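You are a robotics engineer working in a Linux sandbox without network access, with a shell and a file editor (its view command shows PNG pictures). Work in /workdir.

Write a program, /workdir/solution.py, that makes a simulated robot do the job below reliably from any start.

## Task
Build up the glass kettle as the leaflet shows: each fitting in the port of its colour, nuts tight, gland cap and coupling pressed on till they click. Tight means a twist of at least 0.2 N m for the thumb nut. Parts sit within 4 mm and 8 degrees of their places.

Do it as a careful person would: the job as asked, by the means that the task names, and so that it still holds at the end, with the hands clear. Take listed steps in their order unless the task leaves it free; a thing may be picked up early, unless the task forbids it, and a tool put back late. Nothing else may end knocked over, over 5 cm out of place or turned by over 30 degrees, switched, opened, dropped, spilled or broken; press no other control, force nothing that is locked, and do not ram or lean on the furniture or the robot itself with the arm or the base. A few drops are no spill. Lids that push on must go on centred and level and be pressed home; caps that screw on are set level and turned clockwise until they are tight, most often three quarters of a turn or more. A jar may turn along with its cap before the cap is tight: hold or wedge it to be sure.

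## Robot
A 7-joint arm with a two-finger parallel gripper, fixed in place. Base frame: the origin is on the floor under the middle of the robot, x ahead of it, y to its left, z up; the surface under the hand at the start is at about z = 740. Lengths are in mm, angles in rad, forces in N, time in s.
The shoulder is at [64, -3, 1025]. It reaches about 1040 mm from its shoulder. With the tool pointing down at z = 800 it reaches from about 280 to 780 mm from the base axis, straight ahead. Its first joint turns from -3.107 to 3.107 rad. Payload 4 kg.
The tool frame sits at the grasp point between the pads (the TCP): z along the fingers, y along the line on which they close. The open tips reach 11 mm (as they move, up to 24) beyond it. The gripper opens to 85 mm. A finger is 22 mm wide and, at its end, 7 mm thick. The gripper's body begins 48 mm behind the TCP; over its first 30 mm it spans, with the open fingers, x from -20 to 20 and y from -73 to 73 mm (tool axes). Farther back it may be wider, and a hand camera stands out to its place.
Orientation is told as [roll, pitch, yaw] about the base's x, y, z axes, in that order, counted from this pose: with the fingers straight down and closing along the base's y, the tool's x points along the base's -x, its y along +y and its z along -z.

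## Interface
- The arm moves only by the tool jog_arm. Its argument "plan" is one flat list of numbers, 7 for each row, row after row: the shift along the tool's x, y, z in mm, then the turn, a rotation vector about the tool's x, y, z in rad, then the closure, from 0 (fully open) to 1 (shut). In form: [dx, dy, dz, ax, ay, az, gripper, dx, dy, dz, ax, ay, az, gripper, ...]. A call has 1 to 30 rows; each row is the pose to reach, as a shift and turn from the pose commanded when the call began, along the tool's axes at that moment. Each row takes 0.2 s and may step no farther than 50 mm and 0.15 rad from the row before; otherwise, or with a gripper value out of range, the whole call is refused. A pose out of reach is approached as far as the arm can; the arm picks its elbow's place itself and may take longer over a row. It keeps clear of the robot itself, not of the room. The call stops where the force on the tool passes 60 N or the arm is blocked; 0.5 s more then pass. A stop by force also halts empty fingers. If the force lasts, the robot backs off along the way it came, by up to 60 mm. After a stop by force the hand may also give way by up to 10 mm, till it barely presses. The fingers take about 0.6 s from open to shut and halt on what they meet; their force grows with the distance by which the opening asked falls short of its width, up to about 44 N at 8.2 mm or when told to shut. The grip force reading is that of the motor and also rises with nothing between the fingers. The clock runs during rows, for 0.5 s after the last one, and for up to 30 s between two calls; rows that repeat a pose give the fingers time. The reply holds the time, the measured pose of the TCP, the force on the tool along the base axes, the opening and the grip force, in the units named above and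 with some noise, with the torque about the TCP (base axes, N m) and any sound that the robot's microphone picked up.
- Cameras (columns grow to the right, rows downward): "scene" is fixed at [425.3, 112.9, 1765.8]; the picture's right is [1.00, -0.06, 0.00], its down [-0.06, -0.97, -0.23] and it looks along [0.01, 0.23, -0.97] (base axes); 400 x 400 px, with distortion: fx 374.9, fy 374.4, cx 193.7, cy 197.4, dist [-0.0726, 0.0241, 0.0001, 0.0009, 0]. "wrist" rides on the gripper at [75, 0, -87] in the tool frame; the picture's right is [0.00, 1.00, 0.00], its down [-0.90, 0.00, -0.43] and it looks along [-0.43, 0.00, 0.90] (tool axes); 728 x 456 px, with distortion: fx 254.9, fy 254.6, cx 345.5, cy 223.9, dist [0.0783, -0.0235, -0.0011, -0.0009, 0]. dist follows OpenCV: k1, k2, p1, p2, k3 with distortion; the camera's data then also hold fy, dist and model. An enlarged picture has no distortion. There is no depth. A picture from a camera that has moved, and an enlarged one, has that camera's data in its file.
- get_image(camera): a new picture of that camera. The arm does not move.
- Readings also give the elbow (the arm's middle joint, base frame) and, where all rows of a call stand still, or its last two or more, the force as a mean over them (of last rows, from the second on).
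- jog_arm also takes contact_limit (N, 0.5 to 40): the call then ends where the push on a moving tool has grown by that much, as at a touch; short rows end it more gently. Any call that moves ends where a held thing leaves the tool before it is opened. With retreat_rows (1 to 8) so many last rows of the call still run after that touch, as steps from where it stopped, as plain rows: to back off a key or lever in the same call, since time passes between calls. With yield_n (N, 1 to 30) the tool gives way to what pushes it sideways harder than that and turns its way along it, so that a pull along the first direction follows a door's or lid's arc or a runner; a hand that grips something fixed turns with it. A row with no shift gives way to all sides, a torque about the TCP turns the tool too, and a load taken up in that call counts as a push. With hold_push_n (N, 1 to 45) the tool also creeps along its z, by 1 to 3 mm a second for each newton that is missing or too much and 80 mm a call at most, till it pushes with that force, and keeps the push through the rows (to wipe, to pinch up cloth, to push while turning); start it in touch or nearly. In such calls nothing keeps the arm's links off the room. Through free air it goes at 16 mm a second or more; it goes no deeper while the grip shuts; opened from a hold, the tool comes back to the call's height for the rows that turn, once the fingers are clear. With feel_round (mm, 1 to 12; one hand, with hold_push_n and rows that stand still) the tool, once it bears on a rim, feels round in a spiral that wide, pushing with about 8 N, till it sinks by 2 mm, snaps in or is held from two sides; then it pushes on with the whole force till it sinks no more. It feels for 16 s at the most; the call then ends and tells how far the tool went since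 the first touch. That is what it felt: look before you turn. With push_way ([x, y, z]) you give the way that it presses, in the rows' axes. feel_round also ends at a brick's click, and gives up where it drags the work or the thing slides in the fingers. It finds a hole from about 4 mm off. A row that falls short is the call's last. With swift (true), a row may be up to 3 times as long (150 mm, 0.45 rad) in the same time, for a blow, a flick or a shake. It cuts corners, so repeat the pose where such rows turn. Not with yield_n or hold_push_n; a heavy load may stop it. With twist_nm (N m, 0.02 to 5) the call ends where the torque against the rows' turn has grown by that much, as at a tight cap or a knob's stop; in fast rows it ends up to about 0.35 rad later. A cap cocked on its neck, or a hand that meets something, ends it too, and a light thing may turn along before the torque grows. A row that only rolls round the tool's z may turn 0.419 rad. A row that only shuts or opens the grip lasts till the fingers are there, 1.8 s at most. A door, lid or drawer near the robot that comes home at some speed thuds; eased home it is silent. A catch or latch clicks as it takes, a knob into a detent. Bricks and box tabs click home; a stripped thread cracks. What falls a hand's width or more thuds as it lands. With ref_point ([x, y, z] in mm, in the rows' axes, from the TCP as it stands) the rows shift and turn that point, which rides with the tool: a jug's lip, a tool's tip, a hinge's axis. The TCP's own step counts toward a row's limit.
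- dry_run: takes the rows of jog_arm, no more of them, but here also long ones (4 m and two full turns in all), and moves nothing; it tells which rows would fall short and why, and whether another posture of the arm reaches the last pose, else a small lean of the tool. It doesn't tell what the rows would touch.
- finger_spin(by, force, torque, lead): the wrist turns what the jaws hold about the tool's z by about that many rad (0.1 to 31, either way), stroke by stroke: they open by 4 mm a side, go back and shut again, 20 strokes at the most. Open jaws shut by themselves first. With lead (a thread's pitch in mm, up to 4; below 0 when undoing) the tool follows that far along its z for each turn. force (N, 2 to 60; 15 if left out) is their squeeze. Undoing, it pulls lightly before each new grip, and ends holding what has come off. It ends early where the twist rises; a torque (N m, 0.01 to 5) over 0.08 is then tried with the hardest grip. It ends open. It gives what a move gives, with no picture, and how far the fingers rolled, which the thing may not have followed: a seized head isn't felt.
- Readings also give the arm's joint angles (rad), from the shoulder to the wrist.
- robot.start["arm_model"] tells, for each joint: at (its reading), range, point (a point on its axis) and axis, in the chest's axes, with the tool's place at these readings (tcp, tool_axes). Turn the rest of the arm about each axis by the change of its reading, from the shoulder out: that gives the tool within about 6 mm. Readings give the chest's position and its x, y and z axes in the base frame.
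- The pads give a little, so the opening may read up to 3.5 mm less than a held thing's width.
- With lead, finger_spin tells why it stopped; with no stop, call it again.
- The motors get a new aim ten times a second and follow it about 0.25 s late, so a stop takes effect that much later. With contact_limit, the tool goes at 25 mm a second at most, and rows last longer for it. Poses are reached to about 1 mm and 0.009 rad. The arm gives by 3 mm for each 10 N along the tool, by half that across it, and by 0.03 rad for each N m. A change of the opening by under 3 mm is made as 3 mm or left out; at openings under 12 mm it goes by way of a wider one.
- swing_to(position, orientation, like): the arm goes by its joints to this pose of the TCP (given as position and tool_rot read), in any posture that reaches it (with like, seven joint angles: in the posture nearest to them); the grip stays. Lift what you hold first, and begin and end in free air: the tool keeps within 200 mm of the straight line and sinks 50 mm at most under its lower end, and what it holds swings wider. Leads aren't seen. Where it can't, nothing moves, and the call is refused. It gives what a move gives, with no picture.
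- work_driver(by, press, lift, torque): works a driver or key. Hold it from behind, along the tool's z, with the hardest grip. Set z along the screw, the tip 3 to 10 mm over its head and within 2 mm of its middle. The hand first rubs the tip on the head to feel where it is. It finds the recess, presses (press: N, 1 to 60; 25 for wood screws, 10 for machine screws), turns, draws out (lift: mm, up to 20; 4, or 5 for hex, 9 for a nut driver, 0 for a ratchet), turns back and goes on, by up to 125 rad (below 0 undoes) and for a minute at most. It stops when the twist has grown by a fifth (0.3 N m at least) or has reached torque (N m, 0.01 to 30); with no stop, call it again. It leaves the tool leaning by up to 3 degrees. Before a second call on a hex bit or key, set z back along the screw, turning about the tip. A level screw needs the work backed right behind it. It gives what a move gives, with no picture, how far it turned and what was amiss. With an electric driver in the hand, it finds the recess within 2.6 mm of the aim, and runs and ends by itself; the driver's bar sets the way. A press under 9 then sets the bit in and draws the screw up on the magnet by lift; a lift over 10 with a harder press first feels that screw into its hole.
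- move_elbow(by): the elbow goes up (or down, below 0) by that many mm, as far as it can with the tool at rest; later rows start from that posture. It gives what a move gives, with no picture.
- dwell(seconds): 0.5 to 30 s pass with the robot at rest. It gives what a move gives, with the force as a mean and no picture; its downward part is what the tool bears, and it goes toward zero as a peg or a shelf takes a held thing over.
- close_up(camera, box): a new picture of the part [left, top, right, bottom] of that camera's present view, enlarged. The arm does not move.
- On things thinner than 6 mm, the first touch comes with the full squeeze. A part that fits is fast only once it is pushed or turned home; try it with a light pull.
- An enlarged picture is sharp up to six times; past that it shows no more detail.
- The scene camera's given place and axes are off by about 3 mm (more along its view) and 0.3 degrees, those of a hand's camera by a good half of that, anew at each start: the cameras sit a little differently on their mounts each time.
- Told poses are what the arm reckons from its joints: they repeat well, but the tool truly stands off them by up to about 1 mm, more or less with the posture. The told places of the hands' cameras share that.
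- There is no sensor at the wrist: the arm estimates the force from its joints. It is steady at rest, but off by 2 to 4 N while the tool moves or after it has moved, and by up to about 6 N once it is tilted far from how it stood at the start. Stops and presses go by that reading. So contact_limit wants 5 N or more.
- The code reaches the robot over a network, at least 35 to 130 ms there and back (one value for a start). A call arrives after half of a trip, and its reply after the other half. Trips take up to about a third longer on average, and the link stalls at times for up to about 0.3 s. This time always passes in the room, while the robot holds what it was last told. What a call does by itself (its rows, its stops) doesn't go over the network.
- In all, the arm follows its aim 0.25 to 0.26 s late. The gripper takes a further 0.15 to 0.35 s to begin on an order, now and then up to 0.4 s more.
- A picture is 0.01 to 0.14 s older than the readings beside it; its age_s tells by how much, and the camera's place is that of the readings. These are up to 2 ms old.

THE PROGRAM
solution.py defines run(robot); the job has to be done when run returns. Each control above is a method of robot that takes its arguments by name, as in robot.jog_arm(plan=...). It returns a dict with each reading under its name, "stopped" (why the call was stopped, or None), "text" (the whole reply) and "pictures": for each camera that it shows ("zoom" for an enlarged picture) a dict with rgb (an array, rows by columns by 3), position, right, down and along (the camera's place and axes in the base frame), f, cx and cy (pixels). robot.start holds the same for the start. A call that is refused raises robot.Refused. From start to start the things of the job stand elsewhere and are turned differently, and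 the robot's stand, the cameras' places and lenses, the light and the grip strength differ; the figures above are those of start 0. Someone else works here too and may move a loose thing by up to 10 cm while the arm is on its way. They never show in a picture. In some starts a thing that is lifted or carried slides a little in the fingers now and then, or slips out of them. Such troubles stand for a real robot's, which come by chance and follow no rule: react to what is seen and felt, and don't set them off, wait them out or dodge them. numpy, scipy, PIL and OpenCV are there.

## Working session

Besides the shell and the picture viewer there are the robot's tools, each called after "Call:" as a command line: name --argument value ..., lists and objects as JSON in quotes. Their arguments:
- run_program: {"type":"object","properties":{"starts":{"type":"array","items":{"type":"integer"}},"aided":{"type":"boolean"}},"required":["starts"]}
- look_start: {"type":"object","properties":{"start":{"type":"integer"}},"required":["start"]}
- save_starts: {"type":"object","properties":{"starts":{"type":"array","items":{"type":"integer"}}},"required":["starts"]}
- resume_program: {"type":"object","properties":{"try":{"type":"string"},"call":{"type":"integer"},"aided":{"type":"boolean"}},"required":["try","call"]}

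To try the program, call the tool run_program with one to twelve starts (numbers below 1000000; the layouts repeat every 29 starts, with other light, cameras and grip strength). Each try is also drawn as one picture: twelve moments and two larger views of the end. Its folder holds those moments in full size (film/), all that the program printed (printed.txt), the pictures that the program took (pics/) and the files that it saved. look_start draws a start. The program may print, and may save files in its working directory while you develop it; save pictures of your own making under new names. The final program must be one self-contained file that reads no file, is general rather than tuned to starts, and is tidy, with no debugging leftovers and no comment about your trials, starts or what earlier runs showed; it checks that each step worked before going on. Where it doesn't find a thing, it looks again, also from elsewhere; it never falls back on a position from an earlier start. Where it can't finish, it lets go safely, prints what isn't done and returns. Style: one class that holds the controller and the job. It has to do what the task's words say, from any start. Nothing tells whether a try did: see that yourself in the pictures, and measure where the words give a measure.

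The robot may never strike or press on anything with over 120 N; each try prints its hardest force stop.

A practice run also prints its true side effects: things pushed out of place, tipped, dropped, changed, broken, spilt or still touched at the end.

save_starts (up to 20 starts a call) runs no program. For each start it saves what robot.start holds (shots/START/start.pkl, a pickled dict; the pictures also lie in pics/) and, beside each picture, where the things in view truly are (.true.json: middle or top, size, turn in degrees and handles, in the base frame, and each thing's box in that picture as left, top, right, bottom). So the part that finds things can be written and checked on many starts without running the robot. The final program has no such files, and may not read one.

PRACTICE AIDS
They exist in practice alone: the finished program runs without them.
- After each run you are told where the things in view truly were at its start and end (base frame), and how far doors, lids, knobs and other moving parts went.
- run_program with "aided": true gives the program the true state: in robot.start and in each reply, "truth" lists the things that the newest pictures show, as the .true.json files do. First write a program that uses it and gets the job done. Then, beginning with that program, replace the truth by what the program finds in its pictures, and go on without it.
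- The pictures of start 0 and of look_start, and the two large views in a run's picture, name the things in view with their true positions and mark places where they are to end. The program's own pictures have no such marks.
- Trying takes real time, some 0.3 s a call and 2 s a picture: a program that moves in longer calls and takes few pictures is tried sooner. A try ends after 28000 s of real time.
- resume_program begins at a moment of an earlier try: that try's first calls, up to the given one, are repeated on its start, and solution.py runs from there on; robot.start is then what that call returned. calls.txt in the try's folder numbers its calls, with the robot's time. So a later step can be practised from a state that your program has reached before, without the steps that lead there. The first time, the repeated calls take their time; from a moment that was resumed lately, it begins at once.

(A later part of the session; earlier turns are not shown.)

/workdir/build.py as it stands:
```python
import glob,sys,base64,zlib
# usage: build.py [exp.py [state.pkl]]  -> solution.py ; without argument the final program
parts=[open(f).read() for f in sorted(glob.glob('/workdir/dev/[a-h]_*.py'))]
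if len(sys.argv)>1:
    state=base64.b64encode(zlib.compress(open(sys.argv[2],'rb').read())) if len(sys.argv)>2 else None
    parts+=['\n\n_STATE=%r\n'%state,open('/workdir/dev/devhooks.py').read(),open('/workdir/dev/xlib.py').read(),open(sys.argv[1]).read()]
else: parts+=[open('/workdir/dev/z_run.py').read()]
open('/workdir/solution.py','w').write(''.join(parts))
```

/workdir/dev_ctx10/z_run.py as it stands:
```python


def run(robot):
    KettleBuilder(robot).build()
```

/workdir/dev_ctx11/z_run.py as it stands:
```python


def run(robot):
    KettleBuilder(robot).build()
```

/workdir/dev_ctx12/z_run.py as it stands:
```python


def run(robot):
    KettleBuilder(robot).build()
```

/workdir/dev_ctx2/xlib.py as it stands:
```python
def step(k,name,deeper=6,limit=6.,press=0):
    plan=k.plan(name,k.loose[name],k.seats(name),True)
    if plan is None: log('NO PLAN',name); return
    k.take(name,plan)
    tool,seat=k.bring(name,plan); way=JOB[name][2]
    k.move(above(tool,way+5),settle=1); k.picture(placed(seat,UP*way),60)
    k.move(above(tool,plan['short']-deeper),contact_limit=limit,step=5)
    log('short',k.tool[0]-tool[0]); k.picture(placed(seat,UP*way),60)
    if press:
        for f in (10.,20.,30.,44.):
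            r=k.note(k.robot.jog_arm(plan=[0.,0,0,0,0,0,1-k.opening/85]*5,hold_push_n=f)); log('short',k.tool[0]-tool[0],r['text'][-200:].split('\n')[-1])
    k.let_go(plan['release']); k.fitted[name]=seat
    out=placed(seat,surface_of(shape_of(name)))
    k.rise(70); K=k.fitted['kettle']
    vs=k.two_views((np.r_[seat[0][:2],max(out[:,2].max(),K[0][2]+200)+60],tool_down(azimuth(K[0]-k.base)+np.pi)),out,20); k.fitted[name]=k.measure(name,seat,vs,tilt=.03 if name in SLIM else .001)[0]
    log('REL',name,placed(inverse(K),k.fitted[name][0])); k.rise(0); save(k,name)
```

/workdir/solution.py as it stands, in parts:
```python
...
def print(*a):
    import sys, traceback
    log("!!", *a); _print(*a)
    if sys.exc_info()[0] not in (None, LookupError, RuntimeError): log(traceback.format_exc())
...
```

View /workdir/runs/043_start207/film.png

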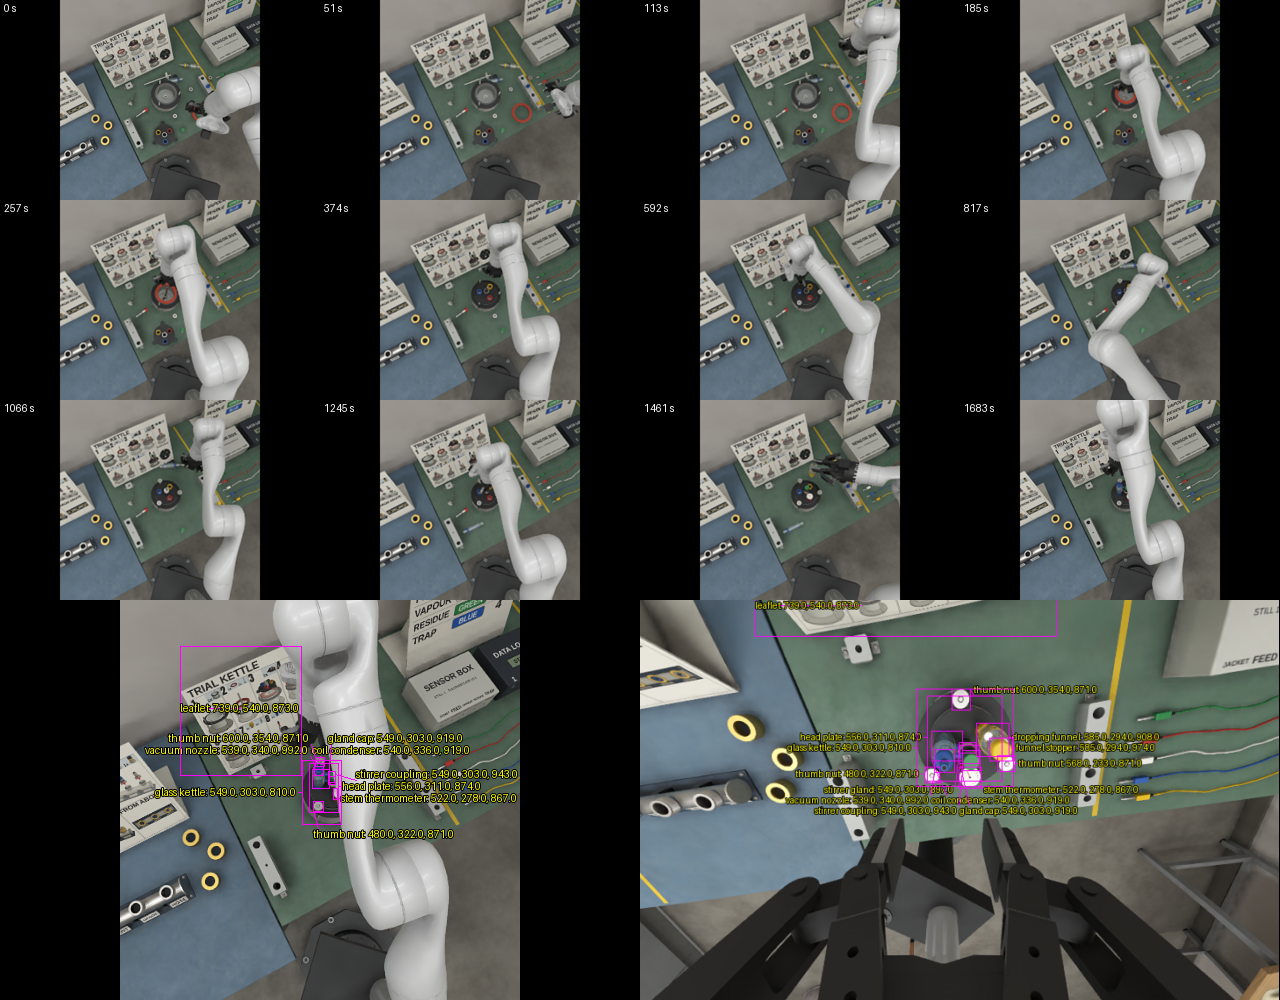

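```bash
cd /workdir && cat V && for s in 205 207 208 210 211 212 214 215; do echo "== $s"; grep -ciE "click|snap" runs/043_start$s/printed.txt; grep -iE "thud|crack|Trying again|left the tool|slid" runs/043_start$s/printed.txt | cut -c1-160 | head -6; tail -n 2 runs/043_start$s/printed.txt | cut -c1-160; done
```

```text
#!/bin/bash
# V RUN awk-start-pattern [max] : compact log from the first match on
awk "/$2/{f=1} f" runs/$1/log.txt | grep -v " pic " | sed -E 's/ r[0-9]+ / /;s/\{.contact_limit.: 7.0\}/CL/;s/jog_a/j/;s/tz [-0-9.]* //;s/q3 [-0-9.]*//;s/\] \[[^]]*\] f/] f/;s/stopped in row//;s/, /,/g;s/ +/ /g;s/^(IDENT cpu [0-9]+).*(.{70})$/\1 ..\2/' | grep -E "${G:-.}" | cut -c1-${W:-140} | head -${3:-60}
== 205
0
The kettle is built up.
== 207
0
Trying again: the condenser isn't where it was.
Trying again: the cap isn't where it was.
Trying again: the cap isn't where it was.
The kettle is built up.
== 208
0
The kettle is built up.
== 210
0
The kettle is built up.
== 211
0
The kettle is built up.
== 212
0
The kettle is built up.
== 214
0
Trying again: the plate isn't where it was.
Trying again: the plate isn't where it was.
The kettle is built up.
== 215
0
The kettle is built up.
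```

```bash
cd /workdir && for s in 205 207 208 210 211 212 214 215; do echo "== $s"; grep -iE "click|snap|thud|crack|heard" runs/043_start$s/log.txt | cut -c1-170 | head -5; done; cat dev/devhooks.py | cut -c1-200
```

```text
== 205
  #686 t1117 r1836 jog_a 5 {'hold_push_n': 25.0, 'push_way': [-4.336808689942018e-19, -0.004999979166692708, 0.9999875000260416]} p [501.4, -72.9, 937.7] [0.007, -0.002, 
SNAP True [-7.8  1.7 25. ]
  #718 t1170 r1931 jog_a 5 {'hold_push_n': 25.0, 'push_way': [-0.0019999986666669333, 0.003999981333365866, 0.9999900000273333]} p [503.5, -71.4, 961.0] [-0.007, 0.002, 1
SNAP True [-1.1  1.7 24. ]
== 207
  #663 t1192 r2077 jog_a 5 {'hold_push_n': 25.0, 'push_way': [0.508119483635432, 0.010335191032893737, 0.8612245782467984]} p [551.3, 299.0, 940.0] [-0.014, -0.531, 2.101
SNAP True [-4.6 -4.1 25.1]
  #699 t1246 r2184 jog_a 5 {'hold_push_n': 45.0, 'push_way': [-0.01199971200207359, -0.012998697874022833, 0.999843508137872]} p [549.7, 306.2, 950.1] [0.014, 0.016, -1.8
SNAP True [-6.9 -1.1 37.7]
== 208
  #614 t1038 r1600 jog_a 5 {'hold_push_n': 25.0, 'push_way': [-0.0019999986666669337, 0.0029999895000130256, 0.9999935000130418]} p [408.2, 373.2, 937.5] [-0.003, 0.003, 
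SNAP True [-4.4 -7.4 24.9]
  #648 t1088 r1687 jog_a 5 {'hold_push_n': 45.0, 'push_way': [0.0069999428334733904, 0.008999658004369172, 0.9999350013656549]} p [409.1, 376.3, 949.8] [-0.007, -0.014, 1
SNAP True [-2.5 -4.5 37.6]
== 210
  #605 t1079 r1833 jog_a 5 {'hold_push_n': 35.0, 'push_way': [-0.015999317342071415, 0.001999742672298883, 0.9998700029873044]} p [514.0, 269.1, 933.8] [-0.003, 0.025, -2
SNAP True [-5.3 -3.4 30.6]
  #637 t1138 r1940 jog_a 5 {'hold_push_n': 25.0, 'push_way': [-0.009999833334166664, -2.168404344971009e-19, 0.9999500004166654]} p [514.3, 269.3, 960.0] [-0.002, 0.014, 
SNAP True [-0.2  1.1 22.9]
== 211
  #630 t1109 r1934 jog_a 5 {'hold_push_n': 35.0, 'push_way': [-0.001999998666666933, -0.006999928833592394, 0.9999735001497081]} p [267.4, -444.3, 937.6] [0.009, -0.002, 
SNAP True [-4.6  9.6 33.7]
  #664 t1173 r2050 jog_a 5 {'hold_push_n': 35.0, 'push_way': [0.26865844373383974, -0.010595376892926667, 0.9631772311464841]} p [267.6, -442.5, 960.1] [0.009, -0.272, -1
SNAP True [-2.5  5.3 30.5]
== 212
  #625 t1124 r1923 jog_a 5 {'hold_push_n': 25.0, 'push_way': [-0.001999998666666933, -0.004999969166737709, 0.9999855000517085]} p [513.2, 267.5, 938.4] [0.007, 0.001, -1
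SNAP True [-4.3 -3.8 25.2]
  #658 t1182 r2023 jog_a 5 {'hold_push_n': 25.0, 'push_way': [-0.007999914666939731, -0.003999861334365863, 0.9999600004373312]} p [513.8, 267.8, 960.0] [0.007, 0.01, -1.
SNAP True [ 0.8 -0.8 23.3]
== 214
  #597 t1066 r1701 jog_a 5 {'hold_push_n': 25.0, 'push_way': [0.2657675325873865, 0.00867621718281561, 0.9639981026318514]} p [480.0, 441.7, 939.6] [-0.011, -0.272, 1.555
SNAP True [-6.3 -4.  24.5]
  #632 t1133 r1801 jog_a 5 {'hold_push_n': 35.0, 'push_way': [-0.008999878500492072, 0.011999226017017918, 0.9998875040533153]} p [480.4, 446.2, 959.5] [-0.018, 0.014, 2.
SNAP True [-2.2 -3.5 33.7]
== 215
  #604 t1062 r1842 jog_a 5 {'hold_push_n': 25.0, 'push_way': [0.001999998666666933, -0.003999981333365866, 0.9999900000273331]} p [442.6, 338.8, 939.7] [0.004, -0.003, -0
SNAP True [-6.4 -4.5 25.5]
  #638 t1120 r1943 jog_a 5 {'hold_push_n': 25.0, 'push_way': [0.26769507405886134, -0.0, 0.9635036830882489]} p [440.0, 338.7, 961.2] [-0.002, -0.272, 0.246] f [-5.7, -2.
SNAP True [-5.7 -2.  23.5]
import pickle, time
_LOG = open("log.txt", "w")
np.set_printoptions(suppress=True, linewidth=250, precision=2)
_T0 = time.time()
def log(*a):
    _LOG.write(" ".join(map(str, a)) + "\n"); _LOG.flush()
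class _Spy:
    def __init__(s, r):
        s.r, s.start, s.Refused, s.n, s.clock, s.truth = r, r.start, r.Refused, 0, 0, None
    def __getattr__(s, name):
        def call(**kw):
            s.n += 1
            try:
                r = getattr(s.r, name)(**kw)
            except s.r.Refused as e:
                log("  #%d" % s.n, name, "REFUSED", e); raise
            s.clock = r.get("clock", s.clock)
            if r.get("truth"): s.truth = r["truth"]
            if name == "close_up":
                log("  #%d pic" % s.n, kw["box"]); return r
            if name == "get_image": return r
            extra = {k: v for k, v in r.items() if k not in ("clock", "position", "tool_rot", "contact_force", "ft_torque", "width", "grasp_force", "joint angles", "elbow", "chest position", "chest ax
            opts = {k: v for k, v in kw.items() if k not in ("plan", "position", "orientation", "like")}
            log("  #%d t%.0f r%.0f" % (s.n, s.clock, time.time() - _T0), name[:5], len(kw.get("plan", [])) // 7, opts or "", "p", r.get("position"), r.get("tool_rot"), "f", r.get("contact_force"), "tz
            return r
        return call
def keep(name, view):
    v = {k: view[k] for k in ("gains", "f", "width", "centre", "eye", "axes", "tool") if k in view}
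    v["jpg"] = cv2.imencode(".jpg", np.clip(view["rgb"], 0, 255).astype(np.uint8), [cv2.IMWRITE_JPEG_QUALITY, 97, cv2.IMWRITE_JPEG_SAMPLING_FACTOR, cv2.IMWRITE_JPEG_SAMPLING_FACTOR_444])[1]
    pickle.dump(v, open(name + ".pkl", "wb"))
import base64, zlib
def rv(R): return np.degrees(turn_of(R))
def dpose(a, b): return "d %s tilt %.1f" % (b[0] - a[0], np.degrees(angle_between(a[1][:, 2], b[1][:, 2])))
def save(k, tag):
    d = {a: b for a, b in k.__dict__.items() if a not in ("robot", "_last")}; d["lens"] = dict(d["lens"], rgb=np.zeros(d["lens"]["rgb"].shape, np.uint8))
    d["scenery"] = np.float32(d["scenery"]); pickle.dump((k.robot.n, d), open("state_%03d_%s.pkl" % (k.robot.n, tag.replace(" ", "")), "wb"))
    log("== state", k.robot.n, tag)
def begin(robot):
    robot = _Spy(robot)
    if _STATE is None: return KettleBuilder(robot)
    k = KettleBuilder.__new__(KettleBuilder); robot.n, d = pickle.loads(zlib.decompress(base64.b64decode(_STATE)))
    k.__dict__.update(dict(moved=[], tried=[], leeway=0.0, touched=np.zeros((0, 3))), **d); k.robot = robot
    if "position" in robot.start: k.note(robot.start)
    return k
_print = print
def print(*a):
    import sys, traceback
    log("!!", *a); _print(*a)
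    if sys.exc_info()[0] not in (None, LookupError, RuntimeError): log(traceback.format_exc())
def _wrap(name, after):
    f = getattr(KettleBuilder, name, None)
    if f is None: return
    def g(self, *a, **kw):
        t = time.process_time(); held = self.held and dict(self.held); r = f(self, *a, **kw); after(self, r, held, time.process_time() - t, *a, **kw); return r
    setattr(KettleBuilder, name, g)
def _pic(k, v, held, t, *a, **kw):
    keep("v%03d" % k.robot.n, v); v["n"] = k.robot.n; k._last = v
def _fits(shape, pose, views):
    pickle.dump((shape, pose, [v.get("n") for v in views]), open("fit%03d_%s.pkl" % (views[-1].get("n", 0), shape), "wb"))
_NAMES={'stirrer':'paddle stirrer','ring':'seal ring','plate':'head plate','gland':'stirrer gland','pocket':'thermometer pocket','thermometer':'stem thermometer','funnel':'dropping funnel','stopper':'
def _true(k, shape, pose):
    T = k.robot.truth
    T = T.get("things", T.get("zoom", [])) if isinstance(T, dict) else T
    T = [t for t in T or [] if t.get("name") == _NAMES.get(shape)]
    if not T: return ""
    c = middle_of(shape, pose) + (pose[1] @ [0, 11, 0] if shape == "plate" else 0); t = min(T, key=lambda t: np.linalg.norm(c - t["centre"]))
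    return "ERR %s %.0f" % ((c - t["centre"]).round(1), np.degrees(tilt_of(pose)) - t.get("tilt", 0))
def _like(shape, pose, views):
    return likeness(shape, pose[0][None], pose[1][None, :, 2], views)[0]
def _meas(k, r, held, t, name, pose, views, *a, **kw):
    if _QUIET: return
    K = k.fitted["kettle"]
    log("MEASURE", views[-1].get("n"), name, dpose(pose, r[0]), "rel", placed(inverse(K), r[0][0]), "tiltabs %.1f" % np.degrees(tilt_of(r[0])), "support %.2f" % r[1], _true(k, shape_of(name), r[0])); 
def _held(k, r, held, t, *a, **kw):
    pose = compose(k.tool, k.held["pose"]); sh = shape_of(held["name"]); g = placed(inverse(held["pose"]), UP * 16)
    sup = fit(sh, pose, [k._last], [1e-3] * 3 + [1e-5] * 3, 0, 0.4, 0.4)[1]
    log("HELD", k._last["n"], held["name"], placed(k.held["pose"], g) - UP * 16, rv(k.held["pose"][1] @ held["pose"][1].T), "support %.2f cpu %.1f" % (sup, t), _true(k, sh, pose), "was", _true(k, sh, 
def _plan(k, r, held, t, name, *a, **kw):
    log("PLAN", name, r and "cost %.2f on %s lean %.0f pickz %.2f open %.0f rel %.0f short %d" % (r["cost"], r["on"][0], np.degrees(np.arccos(np.clip(-r["on"][1][2, 2], -1, 1))), (k.loose[name][1] @ r
def _ident(k, r, held, t, *a, **kw):
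    log("IDENT cpu %.0f" % t, {n: (middle_of(shape_of(n), p).round().astype(int).tolist(), int(np.degrees(tilt_of(p)))) for n, p in k.loose.items()})
def _ins(k, r, held, t, name, plan):
    log("INSERT", name, r, compose(k.tool, k.held["pose"])[0] - k.seat_of(name)[0])
_wrap("picture", _pic); _wrap("measure", _meas); _wrap("measure_held", _held); _wrap("plan", _plan); _wrap("identify", _ident); _wrap("insert", _ins)
def _judge(k, r, held, t, name, pose, views):
    if not _QUIET: log("JUDGE", name, [v["n"] for v in views], middle_of(shape_of(name), r[1]).round(), "tilt %.0f" % np.degrees(tilt_of(r[1])), "merit %.2f" % r[0])
    with open("judged.pkl", "ab") as f: pickle.dump((name, pose, [v["n"] for v in views], r), f)
_wrap("judge", _judge)
_wrap("candidates", lambda k, r, h, t, *a: log("CANDS cpu %.0f" % t, len(r)))
_wrap("snap", lambda k, r, h, t: log("SNAP", k.clicked, k.force))
_wrap("check", lambda k, r, h, t, name, *a: log("CHECK", name, r and round(r, 2)))
_wrap("screw", lambda k, r, h, t, name, *a: log("SCREW", name, a, r))
_wrap("press", lambda k, r, h, t, name, *a: log("PRESS", name, k.clicked))
_wrap("lying_on", lambda k, r, h, t, name: r and log("LYING ON", name, r))
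_wrap("complete", lambda k, r, h, t, name: save(k, name))
_wrap("tighten_nuts", lambda k, r, h, t: save(k, "tight"))
_wrap("survey", lambda k, r, h, t: (log("SURVEY cpu %.0f" % t, len(k.scenery), len(k.bare_spots)), save(k, "survey")))
_wrap("find_kettle", lambda k, r, h, t: log("KETTLE", k.fitted["kettle"][0], rv(k.fitted["kettle"][1]), k.mount * [1, 1, 1, 1e3, 1e3, 1e3]))
_QUIET = []
def _quiet(name):
    f = getattr(KettleBuilder, name)
    def g(self, *a):
        if name == "identify" and "plate" not in self.fitted and not self.loose and len(a[0]) > 5: pickle.dump((self.fitted["kettle"], self.mount, [v["n"] for v in a[0]], self.base), open("tour.pkl", 
        _QUIET.append(1)
        try: return f(self, *a)
        finally: _QUIET.pop()
    setattr(KettleBuilder, name, g)
_quiet("identify"); _quiet("judge_in"); _quiet("follow_kettle"); _wrap("follow_kettle", lambda k, r, h, t: log("FOLLOW", k.fitted["kettle"][0]))
_TOTAL = []
class _Stop(BaseException): pass
def _limit(k, r, held, t):
    _TOTAL.append(1)
    if k.setbacks >= _MAX or len(_TOTAL) >= 3 * _MAX: raise _Stop()
_MAX = 7
_wrap("recover", _limit)
```

```bash
cd /workdir && cat dev/f_arm.py
```

```text
class KettleBuilder:
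    """The arm's controller and the job."""

    def __init__(self, robot):
        self.robot = robot
        start = robot.start
        model, chest = start["arm_model"], np.array(start["chest position"])
        self.zero = np.array(model["at"])
        self.limits = np.array(model["range"])
        self.joint_points = np.array(model["point"]) + chest
        self.joint_axes = unit(model["axis"])
        self.zero_tool = (np.array(model["tcp"]) + chest, np.array(model["tool_axes"]).T)
        self.base = self.joint_points[0] * [1, 1, 0]
        self.lens = start["pictures"]["wrist"]
        self.gains = balance_of([self.lens])
        self.mount = np.zeros(6)
        self.opening = OPEN
        self.held = None
        self.loose = {}
        self.fitted = {}
        self.missed = []
        self.moved = []
        self.tried = []
        self.leeway = 0.0
        self.setbacks = 0
        self.strayed = False
        self.clicked = False
        self.random = np.random.default_rng(0)
        self.scenery = np.zeros((0, 3))
        self.touched = np.zeros((0, 3))
        self.bare_spots = np.zeros((0, 3))
        self.note(start)

    # ------------------------------------------------------------ the arm

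    def note(self, reply):
        """Takes in the readings of a reply; raises LookupError if the held part is gone."""
        self.tool = (np.array(reply["position"], float),
                     Rotation.from_euler("xyz", reply["tool_rot"]).as_matrix() @ TOOL_DOWN)
        self.joints = np.array(reply["joint angles"])
        self.width, self.force = reply["width"], np.array(reply["contact_force"])
        self.clicked |= any(sound in str(reply.get("heard")) for sound in ("snap", "click"))
        if self.held and ("left the tool" in (reply["stopped"] or "") or self.width < self.held["width"] - 4.5):
            name, self.held = self.held["name"], None
            self.missed.append((name, self.tool[0]))
            raise LookupError(f"the {name} slipped out of the fingers")
        return reply

    def jog(self, rows, **options):
        """Runs rows of shifts and turns; raises LookupError if the hand runs into something unawares."""
        closure = float(np.clip(1 - self.opening / OPEN, 0, 1))
        reply = self.note(self.robot.jog_arm(plan=[float(x) for row in rows for x in (*row, closure)], **options))
        halted = any(word in (reply["stopped"] or "") for word in ("force", "blocked"))
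        if (halted or np.linalg.norm(self.force) > 25) and not options and np.any(rows):
            self.strayed = True
            raise LookupError("the hand ran into something")
        return reply

    def forward(self, joints):
        """Tool poses, and the joints' points and axes, for rows of joint angles."""
        count = len(joints)
        shift, rotation = np.zeros((count, 3)), np.tile(np.eye(3), (count, 1, 1))
        points, axes = [], []
        for k, (point, axis) in enumerate(zip(self.joint_points, self.joint_axes)):
            points.append(shift + rotation @ point)
            axes.append(rotation @ axis)
            rotation = rotation @ turn(np.outer(joints[:, k] - self.zero[k], axis))
            shift = points[-1] - rotation @ point
        return (shift + rotation @ self.zero_tool[0], rotation @ self.zero_tool[1],
                np.stack(points, 1), np.stack(axes, 1))

    def solve(self, positions, rotations, joints, rounds=25):
        """Joint angles for tool poses, from a guess whose elbow swivel is kept, and how far they keep from trouble."""
        joints = np.array(joints, float)
        for _ in range(rounds):
            at, turned, points, axes = self.forward(joints)
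            error = np.hstack([(positions - at) / 300, turn_of(rotations @ turned.transpose(0, 2, 1))])
            if np.abs(error).max() < 5e-4:
                break
            columns = np.concatenate([np.cross(axes, at[:, None] - points) / 300, axes], -1)
            columns[:, 2] = 0
            step = columns @ np.linalg.solve(columns.transpose(0, 2, 1) @ columns + 1e-3 * np.eye(6), error[..., None])
            joints += step[..., 0] / np.maximum(1, np.abs(step).max(1) / 0.6)
        margin = np.minimum(joints - self.limits[:, 0], self.limits[:, 1] - joints).min(1)
        margin = np.minimum.reduce([margin, joints[:, 3] - 0.2, joints[:, 5] - 0.1, joints[:, 1] + 0.7])
        return joints, np.where(np.abs(error).max(1) < 3e-3, margin, -1.0)

    def postures(self, tools):
        """The elbow-up posture for each tool pose, and how awkward it is (infinite where there is none)."""
        positions, rotations = (np.array([tool[k] for tool in tools]) for k in (0, 1))
        guess = np.tile([0.0, 0.5, 0.0, 1.4, 0.0, 1.2, 0.0], (len(tools), 1))
        guess[:, 0] = azimuth((positions - WRIST_LENGTH * rotations[:, :, 2] - self.base).T)
        guess[:, 6] = wrap(azimuth(rotations[:, :, 0].T) - guess[:, 0])
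        joints = self.solve(positions, rotations, guess)[0]
        flipped = wrap(joints[:, 5]) < 0
        joints[flipped] = (joints[flipped] + [0, 0, 0, 0, np.pi, 0, np.pi]) * [1, 1, 1, 1, 1, -1, 1]
        joints, margin = self.solve(positions, rotations, wrap(joints), 6)
        return joints, np.where(margin > 0.08, 4 * np.maximum(0.4 - margin, 0) + 0.1 * np.abs(joints[:, 4]), np.inf)

    def follow(self, tools, step=45.0, settle=0, **options):
        """Takes the tool through these poses; returns the last reply."""
        path = [self.tool]
        for position, rotation in tools:
            last_position, last_rotation = path[-1]
            swing = turn_of(rotation @ last_rotation.T)
            count = int(max(np.linalg.norm(position - last_position) / step, np.linalg.norm(swing) / 0.135)) + 1
            path += [(last_position + (position - last_position) * k / count, turn(swing * k / count) @ last_rotation)
                     for k in range(1, count + 1)]
        path = path[1:] + path[-1:] * settle
        reference = self.tool
        while True:
            rows, path = path[:30], path[30:]
            shifts = [compose(inverse(reference), pose) for pose in rows]
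            reply = self.jog([(*shift, *turn_of(rotation)) for shift, rotation in shifts], **options)
            if reply["stopped"] or not path:
                return reply
            reference = rows[-1]

    def move(self, tool, **options):
        return self.follow([tool], **options)

    def rise(self, height, **options):
        return self.move(above(self.tool, height), **options)

    def set_opening(self, opening):
        self.opening = float(np.clip(opening, 0, OPEN))
        return self.jog(np.zeros((1, 6)))

    def roll(self, angle, advance=0.0, **options):
        """Turns the hand about its own axis, clockwise as seen from the wrist, and moves it along that axis."""
        shares = np.linspace(0, 1, int(abs(angle) / 0.4) + 2)[1:]
        return self.jog(np.outer(shares, (0, 0, advance, 0, 0, angle)), **options)

    def swing(self, tool, joints):
        try:
            self.note(self.robot.swing_to(
                position=tool[0].tolist(), like=joints.tolist(),
                orientation=Rotation.from_matrix(tool[1] @ TOOL_DOWN).as_euler("xyz").tolist()))
        except self.robot.Refused:
            return False
        return True

    def joint_path(self, first, last):
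        """Tool poses along a straight line between two postures, spaced to fit the arm's rows."""
        positions, rotations = self.forward(np.linspace(first, last, 200))[:2]
        effort = np.maximum(np.linalg.norm(np.diff(positions, axis=0), axis=1) / 42,
                            np.linalg.norm(turn_of(rotations[1:] @ rotations[:-1].transpose(0, 2, 1)), axis=1) / 0.115)
        effort = np.r_[0, np.cumsum(effort)]
        picks = np.searchsorted(effort, np.linspace(0, effort[-1], int(effort[-1]) + 2)[1:-1])
        return [(positions[k], rotations[k]) for k in picks]

    def parts(self, *but):
        """Shapes and poses of the kettle and of the parts that aren't in the hand."""
        return [(shape_of(name), pose) for name, pose in {**self.fitted, **self.loose}.items() if name not in but]

    def surfaces(self, *but):
        return np.vstack([np.zeros((0, 3))] + [placed(pose, surface_of(shape)) for shape, pose in self.parts(*but)])

    def obstacles(self, *but):
        return np.vstack([self.scenery, self.surfaces(*but)])

    def room_at(self, tool, points, floor=0.0):
        """How far the hand and what it holds would keep from these points and from a level above the table."""
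        bodies = [(tool, hand_boxes(self.opening + 9))]
        if self.held:
            bodies.append((compose(tool, self.held["pose"]), box_of(shape_of(self.held["name"]))))
        return min(clearance(pose, boxes, points, floor) for pose, boxes in bodies)

    def drawn_in(self, tool):
        """The pose, and copies of it that lie ever nearer to the middle of the arm's reach."""
        outward = (tool[0] - WRIST_LENGTH * tool[1][:, 2] - self.base) * [1, 1, 0]
        pull = unit(outward) * np.sign(450 - np.linalg.norm(outward))
        return [(tool[0] + distance * pull, tool[1]) for distance in range(0, 300, 20)]

    def within_reach(self, tool):
        """The nearest pose at the same height that the arm can take, and the posture for it."""
        tools = self.drawn_in(tool)
        joints, costs = self.postures(tools)
        if not np.isfinite(costs).any():
            raise LookupError("a pose is out of reach")
        nearest = np.isfinite(costs).argmax()
        return tools[nearest], joints[nearest]

    def raised(self, tool, joints, height):
        """A pose that the arm reaches at some height over a tool pose, or as nearly over it as can be."""
        tools = self.drawn_in(above(tool, max(height - tool[0][2], 0)))
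        postures, margin = self.solve(*(np.array(entries) for entries in zip(*tools)), np.tile(joints, (len(tools), 1)))
        best = np.argmax(margin > 0.03)
        if margin[best] > 0.03:
            return tools[best], postures[best]
        joints = postures[margin.argmax()] if margin.max() > -1 else joints
        joints = np.clip(joints, self.limits[:, 0] + 0.05, self.limits[:, 1] - 0.05)
        return tuple(entry[0] for entry in self.forward(joints[None])[:2]), joints

    def travel(self, tool):
        """Takes the hand to a pose, over everything that stands in its way."""
        joints, points, routes = self.within_reach(tool)[1], self.obstacles(), []
        floor = 115.0 * (np.linalg.norm((tool[0] - self.tool[0])[:2]) > 90)
        for height in np.arange(min(self.tool[0][2], tool[0][2], TABLE_Z + 550), TABLE_Z + 600, 35):
            (first, start), (last, end) = self.raised(self.tool, self.joints, height), self.raised(tool, joints, height)
            path = [first] + self.joint_path(start, end) + [last]
            routes.append((min(self.room_at(pose, points, floor) for pose in path), path, start, end))
            if routes[-1][0] > 25:
                break
        path, start, end = max(routes, key=lambda route: route[0])[1:]
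        first, last = path[0], path[-1]
        if np.abs(end - start).max() < 0.5:
            return self.follow(path + [tool], settle=1)
        self.move(first)
        line = unit(last[0] - first[0])
        stray = max(np.linalg.norm(np.cross(pose[0] - first[0], line)) for pose in path)
        if stray > 180 or not self.swing(last, end):
            self.follow(path[1:])
            if np.abs(self.joints - end).max() > 0.3:
                self.swing(last, end)
        return self.move(tool, settle=1)

    def easiest(self, tools, room=10.0):
        """Of these tool poses, the one with room round it that the arm takes most easily."""
        if not tools:
            return None
        joints, cost = self.postures(tools)
        cost += 0.25 * np.abs(joints - self.joints).max(1)
        points = self.obstacles()
        return next((tools[k] for k in np.argsort(cost)
                     if np.isfinite(cost[k]) and self.room_at(tools[k], points) > room), None)

    # ------------------------------------------------------------ the camera

    def camera_at(self, tool):
        eye, axes = compose(tool, (CAMERA_AT, camera_axes()))
        return {"eye": eye, "axes": axes, "f": self.lens["f"], "centre": np.array([self.lens["cx"], self.lens["cy"]]),
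                "tool": tool, "width": self.opening}

    def picture(self, points, border=0.0, tiles=1):
        """An enlarged picture from the hand's camera that shows these points and so many mm round them."""
        pixels, depth = project(self.camera_at(self.tool), np.atleast_2d(points))
        size = np.array(self.lens["rgb"].shape[1::-1], float)
        pad = (border * self.lens["f"] / depth)[:, None]
        low, high = (pixels - pad).min(0), (pixels + pad).max(0)
        half = size / 2 * np.clip(((high - low) / size).max(), 1 / 6, 1)
        corner, tile = np.clip((low + high) / 2, half, size - half) - half, 2 * half / tiles
        pictures = []
        for place in itertools.product(range(tiles), repeat=2):
            box = np.clip(corner + tile * np.add(place, [[-0.02], [1.02]]), 0, size).round().astype(int)
            pictures.append(self.robot.close_up(camera="wrist", box=box.ravel().tolist())["pictures"]["zoom"])
        return make_view(joined(pictures) if tiles > 1 else pictures[0], self.gains, self.mount, self.width)

    def viewpoints(self, eye, target):
        """Tool poses that put the camera at eye and see the target clear of the fingers."""
        sight = unit(target - eye)
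        tools = []
        for yaw in np.arange(16) * np.pi / 8:
            for clear in (0.2, 0.45):
                rotation = frame(sight, -heading(yaw)) @ turn([0, CAMERA_LEAN - clear, 0])
                if rotation[2, 2] < -0.45:
                    tools.append((eye - rotation @ CAMERA_AT, rotation))
        return tools

    def look_from(self, eye, target, border, tiles=1):
        """A picture of a target from an eye point, or from as near to it as the arm gets."""
        outward = unit((eye - self.base) * [1, 1, 0])
        for pull in np.arange(0, 300, 35) * np.sign(520 - (eye - self.base) @ outward):
            tool = self.easiest(self.viewpoints(eye + pull * outward, target), room=30)
            if tool:
                self.travel(tool)
                return [self.picture(target, border, tiles)]
        return []

    def step_aside(self, tool, points, sides=(0, np.pi)):
        """Takes the hand to a little above and aside of a pose, for another line of sight to these points."""
        sideways = azimuth(tool[1][:, 1])
        for height in (40, 90, 140):
            for swerves in ((0,), (0.8, -0.8, 1.5, -1.5)):
                tools = [(tool[0] + 70 * heading(sideways + side + swerve) + height * UP, tool[1])
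                         for side in sides for swerve in swerves]
                aside = self.easiest([at for at in tools if behind_hand(self.camera_at(at), points).mean() < 0.5], 20)
                if aside:
                    return self.travel(aside)

    def views_round(self, tool, points, border, both_sides=False):
        """Pictures from a little aside of a tool pose and from the pose itself, where the hand stays."""
        views = [self.picture(points, border) for sides in ([(0,), (np.pi,)] if both_sides else [(0, np.pi)])
                 if self.step_aside(tool, points, sides)]
        self.travel(tool)
        return views + [self.picture(points, border)]

    def look_down_on(self, points, border, both_sides=False):
        """Pictures of something on the kettle, with the hand upright and all it holds clear of what is fitted."""
        points = np.atleast_2d(points)
        top = max(placed(pose, UP * length_of(shape_of(name)))[2] for name, pose in self.fitted.items())
        reach = placed(self.held["pose"], surface_of(shape_of(self.held["name"])))[:, 2].max() if self.held else 0.0
        over = np.r_[points.mean(0)[:2], max(top + 30 + max(reach, 20), points[:, 2].max() + 85)]
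        tool = (over, tool_down(azimuth(over - self.base) + np.pi))
        return self.views_round(self.within_reach(tool)[0], points, border, both_sides)
```

```bash
cd /workdir && cat dev/g_look.py
```

```text
    # ------------------------------------------------------------ finding and measuring

    def find_kettle(self):
        """Finds the kettle and learns from it how the hand's camera sits on its mount."""
        pictures = self.robot.start["pictures"]
        views = [make_view(pictures["wrist"], self.gains, self.mount, OPEN)]
        for aside in (-0.9, 0.9, 0.0):
            scene = pictures["scene"]
            for centre in find_flange(views + [make_view(scene, balance_of([scene]))])[:2]:
                if self.calibrate(centre):
                    return
            self.travel((self.base + 400 * heading(aside) + (TABLE_Z + 380) * UP, tool_down(aside + np.pi)))
            pictures = self.robot.get_image(camera="scene")["pictures"]
            wrist = self.robot.get_image(camera="wrist")["pictures"]["wrist"]
            views.append(make_view(wrist, self.gains, self.mount, OPEN))
        raise RuntimeError("the kettle isn't to be found")

    def calibrate(self, centre):
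        outward = azimuth(centre - self.base)
        over = self.easiest([(centre + 300 * UP, tool_down(outward + np.pi))])
        if not over:
            return False
        self.travel(over)
        views = [self.picture(centre + 100 * UP, 115)]
        pose = (centre, turn(UP * (outward - np.pi / 2)))
        pose = fit("kettle", pose, views, [10, 10, 0.5, 0.001, 0.001, 0.001], search=20, reach=3)[0]
        pose, support = max((fit("kettle", rolled(pose, angle), views, [1, 1, 0.5, 0.001, 0.001, 0.1], reach=4)
                             for angle in np.radians(np.arange(-54, 60, 6))), key=lambda result: result[1])
        if support < 0.4:
            return False
        pose, views = (np.r_[pose[0][:2], TABLE_Z], pose[1]), []
        for roll in (0.0, -2.0, 2.0):
            over = (pose[0] + 270 * UP, tool_down(outward + np.pi + roll))
            self.travel(over)
            views.append(self.picture(pose[0] + 100 * UP, 105))
            self.rise(-90, settle=1)
            views.append(self.picture(pose[0] + 100 * UP, 95))
            self.rise(90)
        for reach in (5.0, 1.5):
            pose, support = fit("kettle", pose, views, [5, 5, 0.02, 0.003, 0.003, 0.03], reach=reach, mount=self.mount,
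                                about=np.zeros(3))
        self.fitted["kettle"] = pose
        return support > 0.4

    def survey(self):
        """Looks over the whole bench for the loose parts and for what else stands there."""
        kettle, close, wide = self.fitted["kettle"], [], []
        for row, y in enumerate((-220, -50, 120)):
            for x in (-300, -100, 100, 300)[::(-1) ** row]:
                target = placed(kettle, [0.85 * x, 0.8 * y, 0])
                eye = placed(kettle, [x, y, 440]) + 45 * (self.setbacks > 0) * heading(2.4 * self.setbacks)
                close += self.look_from(eye, target, 205, tiles=2)
                wide.append(self.picture(target, 2000))
        self.loose = {name: pose for name, pose in self.loose.items() if self.judge_in(name, pose, close)[0] > 0.65}
        self.identify(close, grid_round(placed(kettle, [0, -10, 0]), kettle[1], 420, 300, 2.5))
        grid = grid_round(kettle[0], kettle[1], 650, 450, 3.0)
        heights, bare = height_map(close + wide, grid, self.parts())
        ground = sum(level_maps(view, grid, 0) for view in wide)
        tape = ndimage.binary_opening(ground[..., YELLOW_MAP] > 1.5, np.ones((25, 1)))
        heights[ndimage.binary_dilation(tape, iterations=2) & (heights < 25)] = 0
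        self.scenery = points_of(heights, grid)
        bare &= ground[..., MAT_MAP] > ground[..., BLUE_MAT_MAP]
        rows, columns = np.nonzero(ndimage.binary_erosion(bare, iterations=8)[::8, ::8])
        self.bare_spots = grid_points(grid, 8 * rows, 8 * columns, 0 * rows)

    def unseen(self):
        """The parts that are unaccounted for."""
        return [name for name in JOB if name not in self.fitted and name not in self.loose]

    def identify(self, views, grid, top=140.0):
        """Notes the unaccounted parts that the views show: first the plain ones, then ever fainter ones."""
        coarse, kettle = [halved(view) for view in views], self.fitted["kettle"]
        wanted = [shape_of(name) for name in self.unseen()]
        marks = find_marks(coarse, grid, wanted + ["dial"] * ("thermometer" in wanted), np.arange(6.0, top, 6.0))
        found = {shape: [] for shape in MARKS if shape in wanted}
        for batch, bar in enumerate((0.85, 0.8, 0.75, 0.7, 0.65 - 0.03 * self.setbacks)):
            for shape in found:
                names = [name for name in self.unseen() if shape_of(name) == shape]
                round_shaft = "stirrer" in self.fitted and shape in ("ring", "plate", "gland", "cap")
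                known = self.parts("stirrer" if round_shaft else None)
                for pose in sightings(shape, marks, batch, coarse, kettle, known)[:len(names) + 5] if names else ():
                    merit, pose = self.judge_in(shape, pose, views)
                    found[shape].append((merit - 0.12 * self.misses_at(shape, pose), pose))
                for merit, pose in sorted(found[shape], key=lambda entry: -entry[0]):
                    core = placed(pose, np.outer((MARKS[shape][0], length_of(shape) / 2), UP))
                    if names and merit > bar and all(depth_in(*part, core).max() < -1 for part in known):
                        self.loose[names.pop(0)] = pose
                        known.append((shape, pose))
                        self.scenery = self.scenery[depth_in(shape, pose, self.scenery) < -12]

    def look_for(self, name):
        """Looks for a part round where it was last missed, and failing that all over the bench."""
        places = [point for missed, point in self.missed if missed == name]
        if places:
            centre, views = np.r_[places[-1][:2], TABLE_Z], []
            for angle in azimuth(centre - self.base) + np.pi / 4 * np.array([1, 3, 5, 7]) + 0.4 * len(places):
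                views += self.look_from(centre + 110 * heading(angle) + 400 * UP, centre, 190, tiles=2)
            self.identify(views, grid_round(centre, np.eye(3), 190, 190, 2.5), 185.0)
        if name not in self.loose:
            self.survey()
        if name not in self.loose:
            raise LookupError(f"the {name} isn't to be found")

    def measure(self, name, pose, views, slack=4.0, sink=None, tilt=0.0005, roll=0.002, within=None):
        """The pose of a part that stands about here, and the share of its edges that the views bear out.

        The part may be off by slack across its axis and by sink along it; within names what it is a piece of.
        """
        shape, others = shape_of(name), self.parts(name, within)
        if self.held:
            others.append((shape_of(self.held["name"]), compose(self.tool, self.held["pose"])))
        others = [other for other in others if np.linalg.norm(other[1][0] - pose[0]) < 250]
        spread = [slack, slack, sink or slack, tilt, tilt, roll]
        pose = fit(shape, pose, views, spread, search=1.5 * max(spread), reach=2.5, finest=1.0, others=others,
                   axes=pose[1])[0]
        return fit(shape, pose, views, spread, reach=1.0, finest=0.5, others=others, axes=pose[1])

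    def judge(self, name, pose, views):
        """How well the views bear out a loose part near this pose (about 1 for a true one), and its measured pose."""
        shape, upright = shape_of(name), tilt_of(pose) < 0.1 and name != "ring"
        piece, rise = ("dial", DIAL_FOOT) if upright and shape == "thermometer" else (name, 0.0)
        start = above(standing(pose), rise) if upright else pose
        pose = self.measure(piece, start, views, 5.0, tilt=0.0005 if upright else 0.05, roll=0.05, within=name)[0]
        covers = [part for part in self.parts(name) if shape in SQUAT and part[0] in SLIM]
        merits = sorted(resemblance(shape_of(piece), pose, view, covers) for view in views)
        merit = np.mean(merits[len(merits) > 2:]) / MARKS[shape_of(piece)][1]
        pose = above(pose, -rise)
        lowest, sight = lowest_point(shape, pose[0], pose[1][:, 2]), views[-1]["eye"] - middle_of(shape, pose)
        merit += (0.08 if shape in SQUAT else 0.02) * min(lowest + 3, 0) - self.oddness(name, pose, lowest)
        return merit, (pose[0] - min(lowest + 1, 0) * sight / sight[2], pose[1])

    def oddness(self, name, pose, lowest):
        """How unlikely a pose is for a loose part: afloat, toppled, or far out among the things of other jobs."""
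        shape, kettle, upright = shape_of(name), self.fitted["kettle"], tilt_of(pose) < 0.1
        if shape == "stirrer" and in_kettle(kettle, pose):
            return -0.15  # its colours tell little there
        afloat = min(lowest, cKDTree(self.surfaces(name)).query(placed(pose, surface_of(shape)))[0].min()) - 5
        oddness = (0.012 if shape in SQUAT else 0.003) * np.clip(afloat, 0, 15 if upright or shape in SQUAT else 50)
        if shape not in SLIM + ("ring",):
            oddness += (0.1 * (shape != "nut") if self.was_missed(shape) else 0.2) * (not upright)
            oddness += 0.002 * max(np.linalg.norm((pose[0] - kettle[0])[:2]) - 350, 0)
        return oddness

    def judge_in(self, name, pose, views):
        """Judges a loose part by those of many wide views that show it best."""
        shape = shape_of(name)
        chosen = views_of(middle_of(shape, pose), views, self.fitted["kettle"], 4)
        if len(chosen) < 2:
            return 0.0, pose
        return self.judge(name, pose, [cut_out(view, placed(pose, surface_of(shape)), 20) for view in chosen])

    def measure_loose(self, name, views):
        """Measures a loose part closely; raises LookupError if the views don't show it where it was."""
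        shape, pose = shape_of(name), self.loose[name]
        upended = (placed(pose, length_of(shape) * UP), pose[1] * [1, -1, -1])
        doubtful = shape in SQUAT and self.was_missed(shape)
        sideways = heading(azimuth(pose[1][:, 2]) + np.pi / 2)
        rolled_off = [(pose[0] + way * sideways, pose[1]) for way in (-22, -11, 11, 22) if tilt_of(pose) > 1]
        for starts in filter(len, ((pose, upended)[:1 + doubtful], rolled_off)):
            merit, pose = max((self.judge(name, start, views) for start in starts), key=lambda result: result[0])
            merit = min(merit, self.judge(name, pose, views[-1:])[0] + 0.25)
            if merit >= max(0.7 - 0.1 * self.misses_at(shape, pose), 0.5):
                self.loose[name] = pose
                return
        self.miss(name)
        raise LookupError(f"the {name} isn't where it was")

    def miss(self, name):
        self.missed.append((name, middle_of(shape_of(name), self.loose.pop(name))))

    def was_missed(self, shape):
        return any(shape_of(name) == shape for name, _ in self.missed)

    def misses_at(self, shape, pose):
        """How often a part of this shape has been sought in vain at about this pose."""
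        return sum(shape_of(name) == shape and np.linalg.norm(point - middle_of(shape, pose)) < 15
                   for name, point in self.missed)

    def shift_kettle(self, name, pose):
        """Moves the records of all that is fitted along with one piece, which was found at this pose."""
        old = self.fitted[name]
        spin = turn(UP * turn_of(pose[1] @ old[1].T)[2] * (name in ("kettle", "plate")))
        motion = ((pose[0] - spin @ old[0]) * [1, 1, 0], spin)
        self.fitted = {other: compose(motion, at) for other, at in self.fitted.items()}

    def follow_kettle(self):
        """Looks where the kettle has been pushed to."""
        name = "plate" if "plate" in self.fitted else "kettle"
        pose = self.fitted[name]
        for slack, angles in ((60.0, np.linspace(-0.5, 0.5, 9)), (8.0, (0.0,))):
            views = self.look_down_on(placed(pose, surface_of("ring") + 100 * UP * (name == "kettle")), 30 + slack)
            pose, support = max((self.measure(name, rolled(pose, angle), views, slack, 0.3, roll=0.1, within="kettle")
                                 for angle in angles), key=lambda result: result[1])
        if support > 0.3:
            self.shift_kettle(name, pose)

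    def measure_shaft(self, views, slack, sink=0.05):
        """Notes how the stirrer leans, from the top of its shaft; returns the top's pose and its support."""
        stirrer = self.fitted["stirrer"]
        top, support = self.measure("shaft", (placed(stirrer, SHAFT_FOOT * UP), stirrer[1]), views, slack, sink,
                                    within="stirrer")
        if support > 0.35:
            self.fitted["stirrer"] = (stirrer[0], frame(top[0] - stirrer[0]))
        return top, support

    def measure_held(self):
        """Notes how the part lies in the fingers, from a new picture."""
        shape, pose = shape_of(self.held["name"]), compose(self.tool, self.held["pose"])
        points = placed(pose, surface_of(shape))
        view = self.picture(np.vstack([points, pose[0] - 15 * UP]), 20, tiles=1 + (shape == "stirrer"))
        pose, pads = compose(self.tool, self.held["pose"]), placed(self.tool, UP * (finger_reach(self.width) - 8))
        about, closing = placed(inverse(pose), pads), self.tool[1][:, 1]
        model = "spindle" if shape == "stirrer" else shape  # its foot shows between the blades

        def fit_from(start, spread, depth_axis):
            for search, reach, finest in ((2.5, 1.5, 0.8), (0.0, 0.8, 0.4)):
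                start, support = fit(model, start, [view], spread, search, reach, finest, about=about,
                                     axes=frame(depth_axis, closing))
            return start, support

        swing = 0.01 if shape in SLIM + ("ring", "plate") else 0.001
        sight = np.cross(closing, np.cross(middle_of(shape, pose) - view["eye"], closing))
        best, support = fit_from(pose, [0.3, 1.2, 0.03, swing, 0.001, 0.001], sight)
        doubtful = shape in ("stirrer", "pocket") or support < 0.35 or np.linalg.norm(placed(best, about) - pads) > 1.8
        support += 0.03 if doubtful else 0.25
        down = unit(np.cross(closing, np.cross(-UP, closing)))
        spread = [0.3, 2.0 if shape in SLIM else 0.05, 2.0, 0.05, 0.001, 0.001]
        for drop, angle in itertools.product((0, 4, 8, 12, 17), np.linspace(-0.36, 0.36, 13)):
            axes = turn(angle * closing) @ pose[1]
            slid, slid_support = fit_from((pads + drop * down - axes @ about, axes), spread, down)
            slid_support -= 0.003 * np.linalg.norm(placed(slid, about) - pads)
            slid_support -= 0.35 * angle_between(slid[1][:, 2], pose[1][:, 2])
            if slid_support > support:
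                best, support = slid, slid_support
        if shape == "plate":  # it can turn about its own axis
            best, support = max((fit_from(rolled(best, angle), [0.3, 0.5, 0.5, 0.01, 0.001, 0.03], best[1][:, 2])
                                 for angle in np.linspace(-0.2, 0.2, 11)), key=lambda result: result[1])
        if support < 0.2:
            raise LookupError(f"the {self.held['name']} lies askew in the fingers")
        self.held["pose"] = compose(inverse(self.tool), best)
```

```bash
cd /workdir && for s in 205 207 208 210 211 212 214 215; do echo "$s: $(grep -E '^SCREW' runs/043_start$s/log.txt | awk '{printf "%s%s ", $3, substr($NF,1,1)}') | $(grep -E '^CHECK' runs/043_start$s/log.txt | awk '{printf "%s ", $NF}')"; done
grep -B8 "^SCREW nut 1 (4" runs/043_start208/log.txt | cut -c1-200
mkdir -p dev_ctx13 && cp dev/[a-h]_*.py dev_ctx13/ && python3 build.py && wc solution.py && awk 'length>120' solution.py | wc -l && python3 - <<'E'
import ast,re
src=open('/workdir/solution.py').read(); t=ast.parse(src)
names=[n.name for n in ast.walk(t) if isinstance(n,(ast.FunctionDef,ast.ClassDef))]
for n in t.body:
    if isinstance(n,ast.Assign):
        for x in n.targets:
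            names+=[y.id for y in ast.walk(x) if isinstance(y,ast.Name)]
    if isinstance(n,(ast.Import,ast.ImportFrom)): names+=[a.asname or a.name for a in n.names]
print('unused',[n for n in names if len(re.findall(r'\b'+n+r'\b',src))<2])
print('classes',[n.name for n in ast.walk(t) if isinstance(n,ast.ClassDef)])
print([l for l in src.splitlines() if re.search(r'open\(|pickle|debug|trial|TODO|start \d',l)])
E
```

```text
205: 1F 2F 3F 1T 2T 3T 1T 2T 3T  | -0.21 -0.35 0.45 0.31 8.05 7.01 7.53 0.09 0.25 0.28 -0.2 1.25 0.78 -1.28 -0.05 1.41 1.08 0.26 0.03 0.41 
207: 1F 2F 3F 1T 2T 3T 1T 2T 3T  | 0.11 0.67 0.19 0.04 7.85 7.31 7.53 -0.32 -0.34 -0.65 0.12 1.0 -0.19 -1.24 -0.04 1.12 0.22 -0.59 0.11 
208: 1F 2F 3F 1T 2T 3T 1T 2T 3T  | 0.22 0.79 0.55 0.34 7.96 7.29 8.31 0.09 0.24 -0.12 0.42 1.28 0.48 -0.38 0.26 0.68 0.16 0.31 -0.47 
210: 1F 2F 3F 1T 2T 3T 1F 1T 2T 3T  | -0.45 0.7 -0.4 0.57 5.55 6.66 7.12 0.13 -1.65 -0.82 -1.13 0.92 -0.25 -1.14 0.8 0.35 1.26 0.76 -2.02 -0.21 
211: 1F 2F 3F 1T 2T 3T 1T 2T 3T  | 0.16 0.71 -0.01 0.12 7.45 7.58 7.65 -0.6 -0.77 -0.63 0.05 0.1 0.53 -1.39 0.43 0.5 0.79 -0.43 -0.38 
212: 1F 2F 3F 1T 2T 3T 1T 2T 3T  | 0.25 0.68 -0.28 0.01 7.59 6.43 6.74 0.29 -0.44 -0.5 0.31 0.95 0.28 -1.19 0.13 -0.07 0.36 -1.01 0.97 
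214: 1F 2F 3F 1T 2T 3T 1T 2T 3T  | -0.55 0.86 0.17 0.16 8.26 7.06 7.05 -0.68 0.02 -1.28 -0.83 1.06 0.43 -0.54 -0.04 1.48 0.7 -0.54 0.49 
215: 1F 2F 3F 1T 2T 3T 1T 2T 3T  | -0.0 0.74 0.2 -0.03 7.75 6.56 6.72 0.34 -0.52 -0.93 0.29 1.54 0.56 -1.47 -0.01 0.52 0.2 -1.09 -0.31 
  #513 t882 r1411 jog_a 5  p [459.3, 423.8, 921.8] [0.002, -0.002, -2.325] f [0.5, -0.9, 1.0] tz 0.04 w 36.4 0.0 q3 -0.0  
  #514 t884 r1413 jog_a 7 {'contact_limit': 7.0} p [460.2, 423.9, 892.5] [-0.005, 0.005, -2.333] f [0.0, -0.8, 0.4] tz 0.14 w 36.4 0.0 q3 -0.0  
  #515 t886 r1414 jog_a 6  p [460.3, 423.4, 892.0] [0.004, -0.002, -0.313] f [1.0, -1.6, 1.4] tz 0.06 w 36.4 0.1 q3 -1.3  
  #516 t887 r1415 jog_a 1  p [459.4, 424.8, 892.3] [0.0, 0.007, -0.312] f [0.2, -1.9, 1.0] tz 0.06 w 36.4 0.0 q3 -1.3  
  #517 t888 r1417 jog_a 1  p [459.2, 423.5, 891.7] [0.0, 0.007, -0.312] f [1.2, -3.6, 2.0] tz 0.04 w 25.6 41.0 q3 -1.3  
  #518 t889 r1419 jog_a 11 {'twist_nm': 0.3} p [459.6, 423.4, 891.5] [-0.003, 0.003, -0.319] f [-0.5, -2.7, 0.9] tz -0.1 w 25.9 40.7 q3 -1.3 stopped in row 1: the torque grew by the amount asked; the 
  #519 t890 r1422 jog_a 1  p [459.6, 423.5, 891.6] [-0.003, 0.005, -0.319] f [-0.1, -1.6, 1.0] tz 0.03 w 35.6 0.0 q3 -1.3  
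  #520 t892 r1422 jog_a 3  p [458.8, 424.0, 927.0] [-0.003, 0.005, -0.319] f [1.7, -1.6, -0.1] tz 0.07 w 35.6 0.0 q3 -1.3  
SCREW nut 1 (4.0, 0.3) True
  2147  14421 115287 solution.py
0
unused ['run', '__init__']
classes ['KettleBuilder']
[]
```

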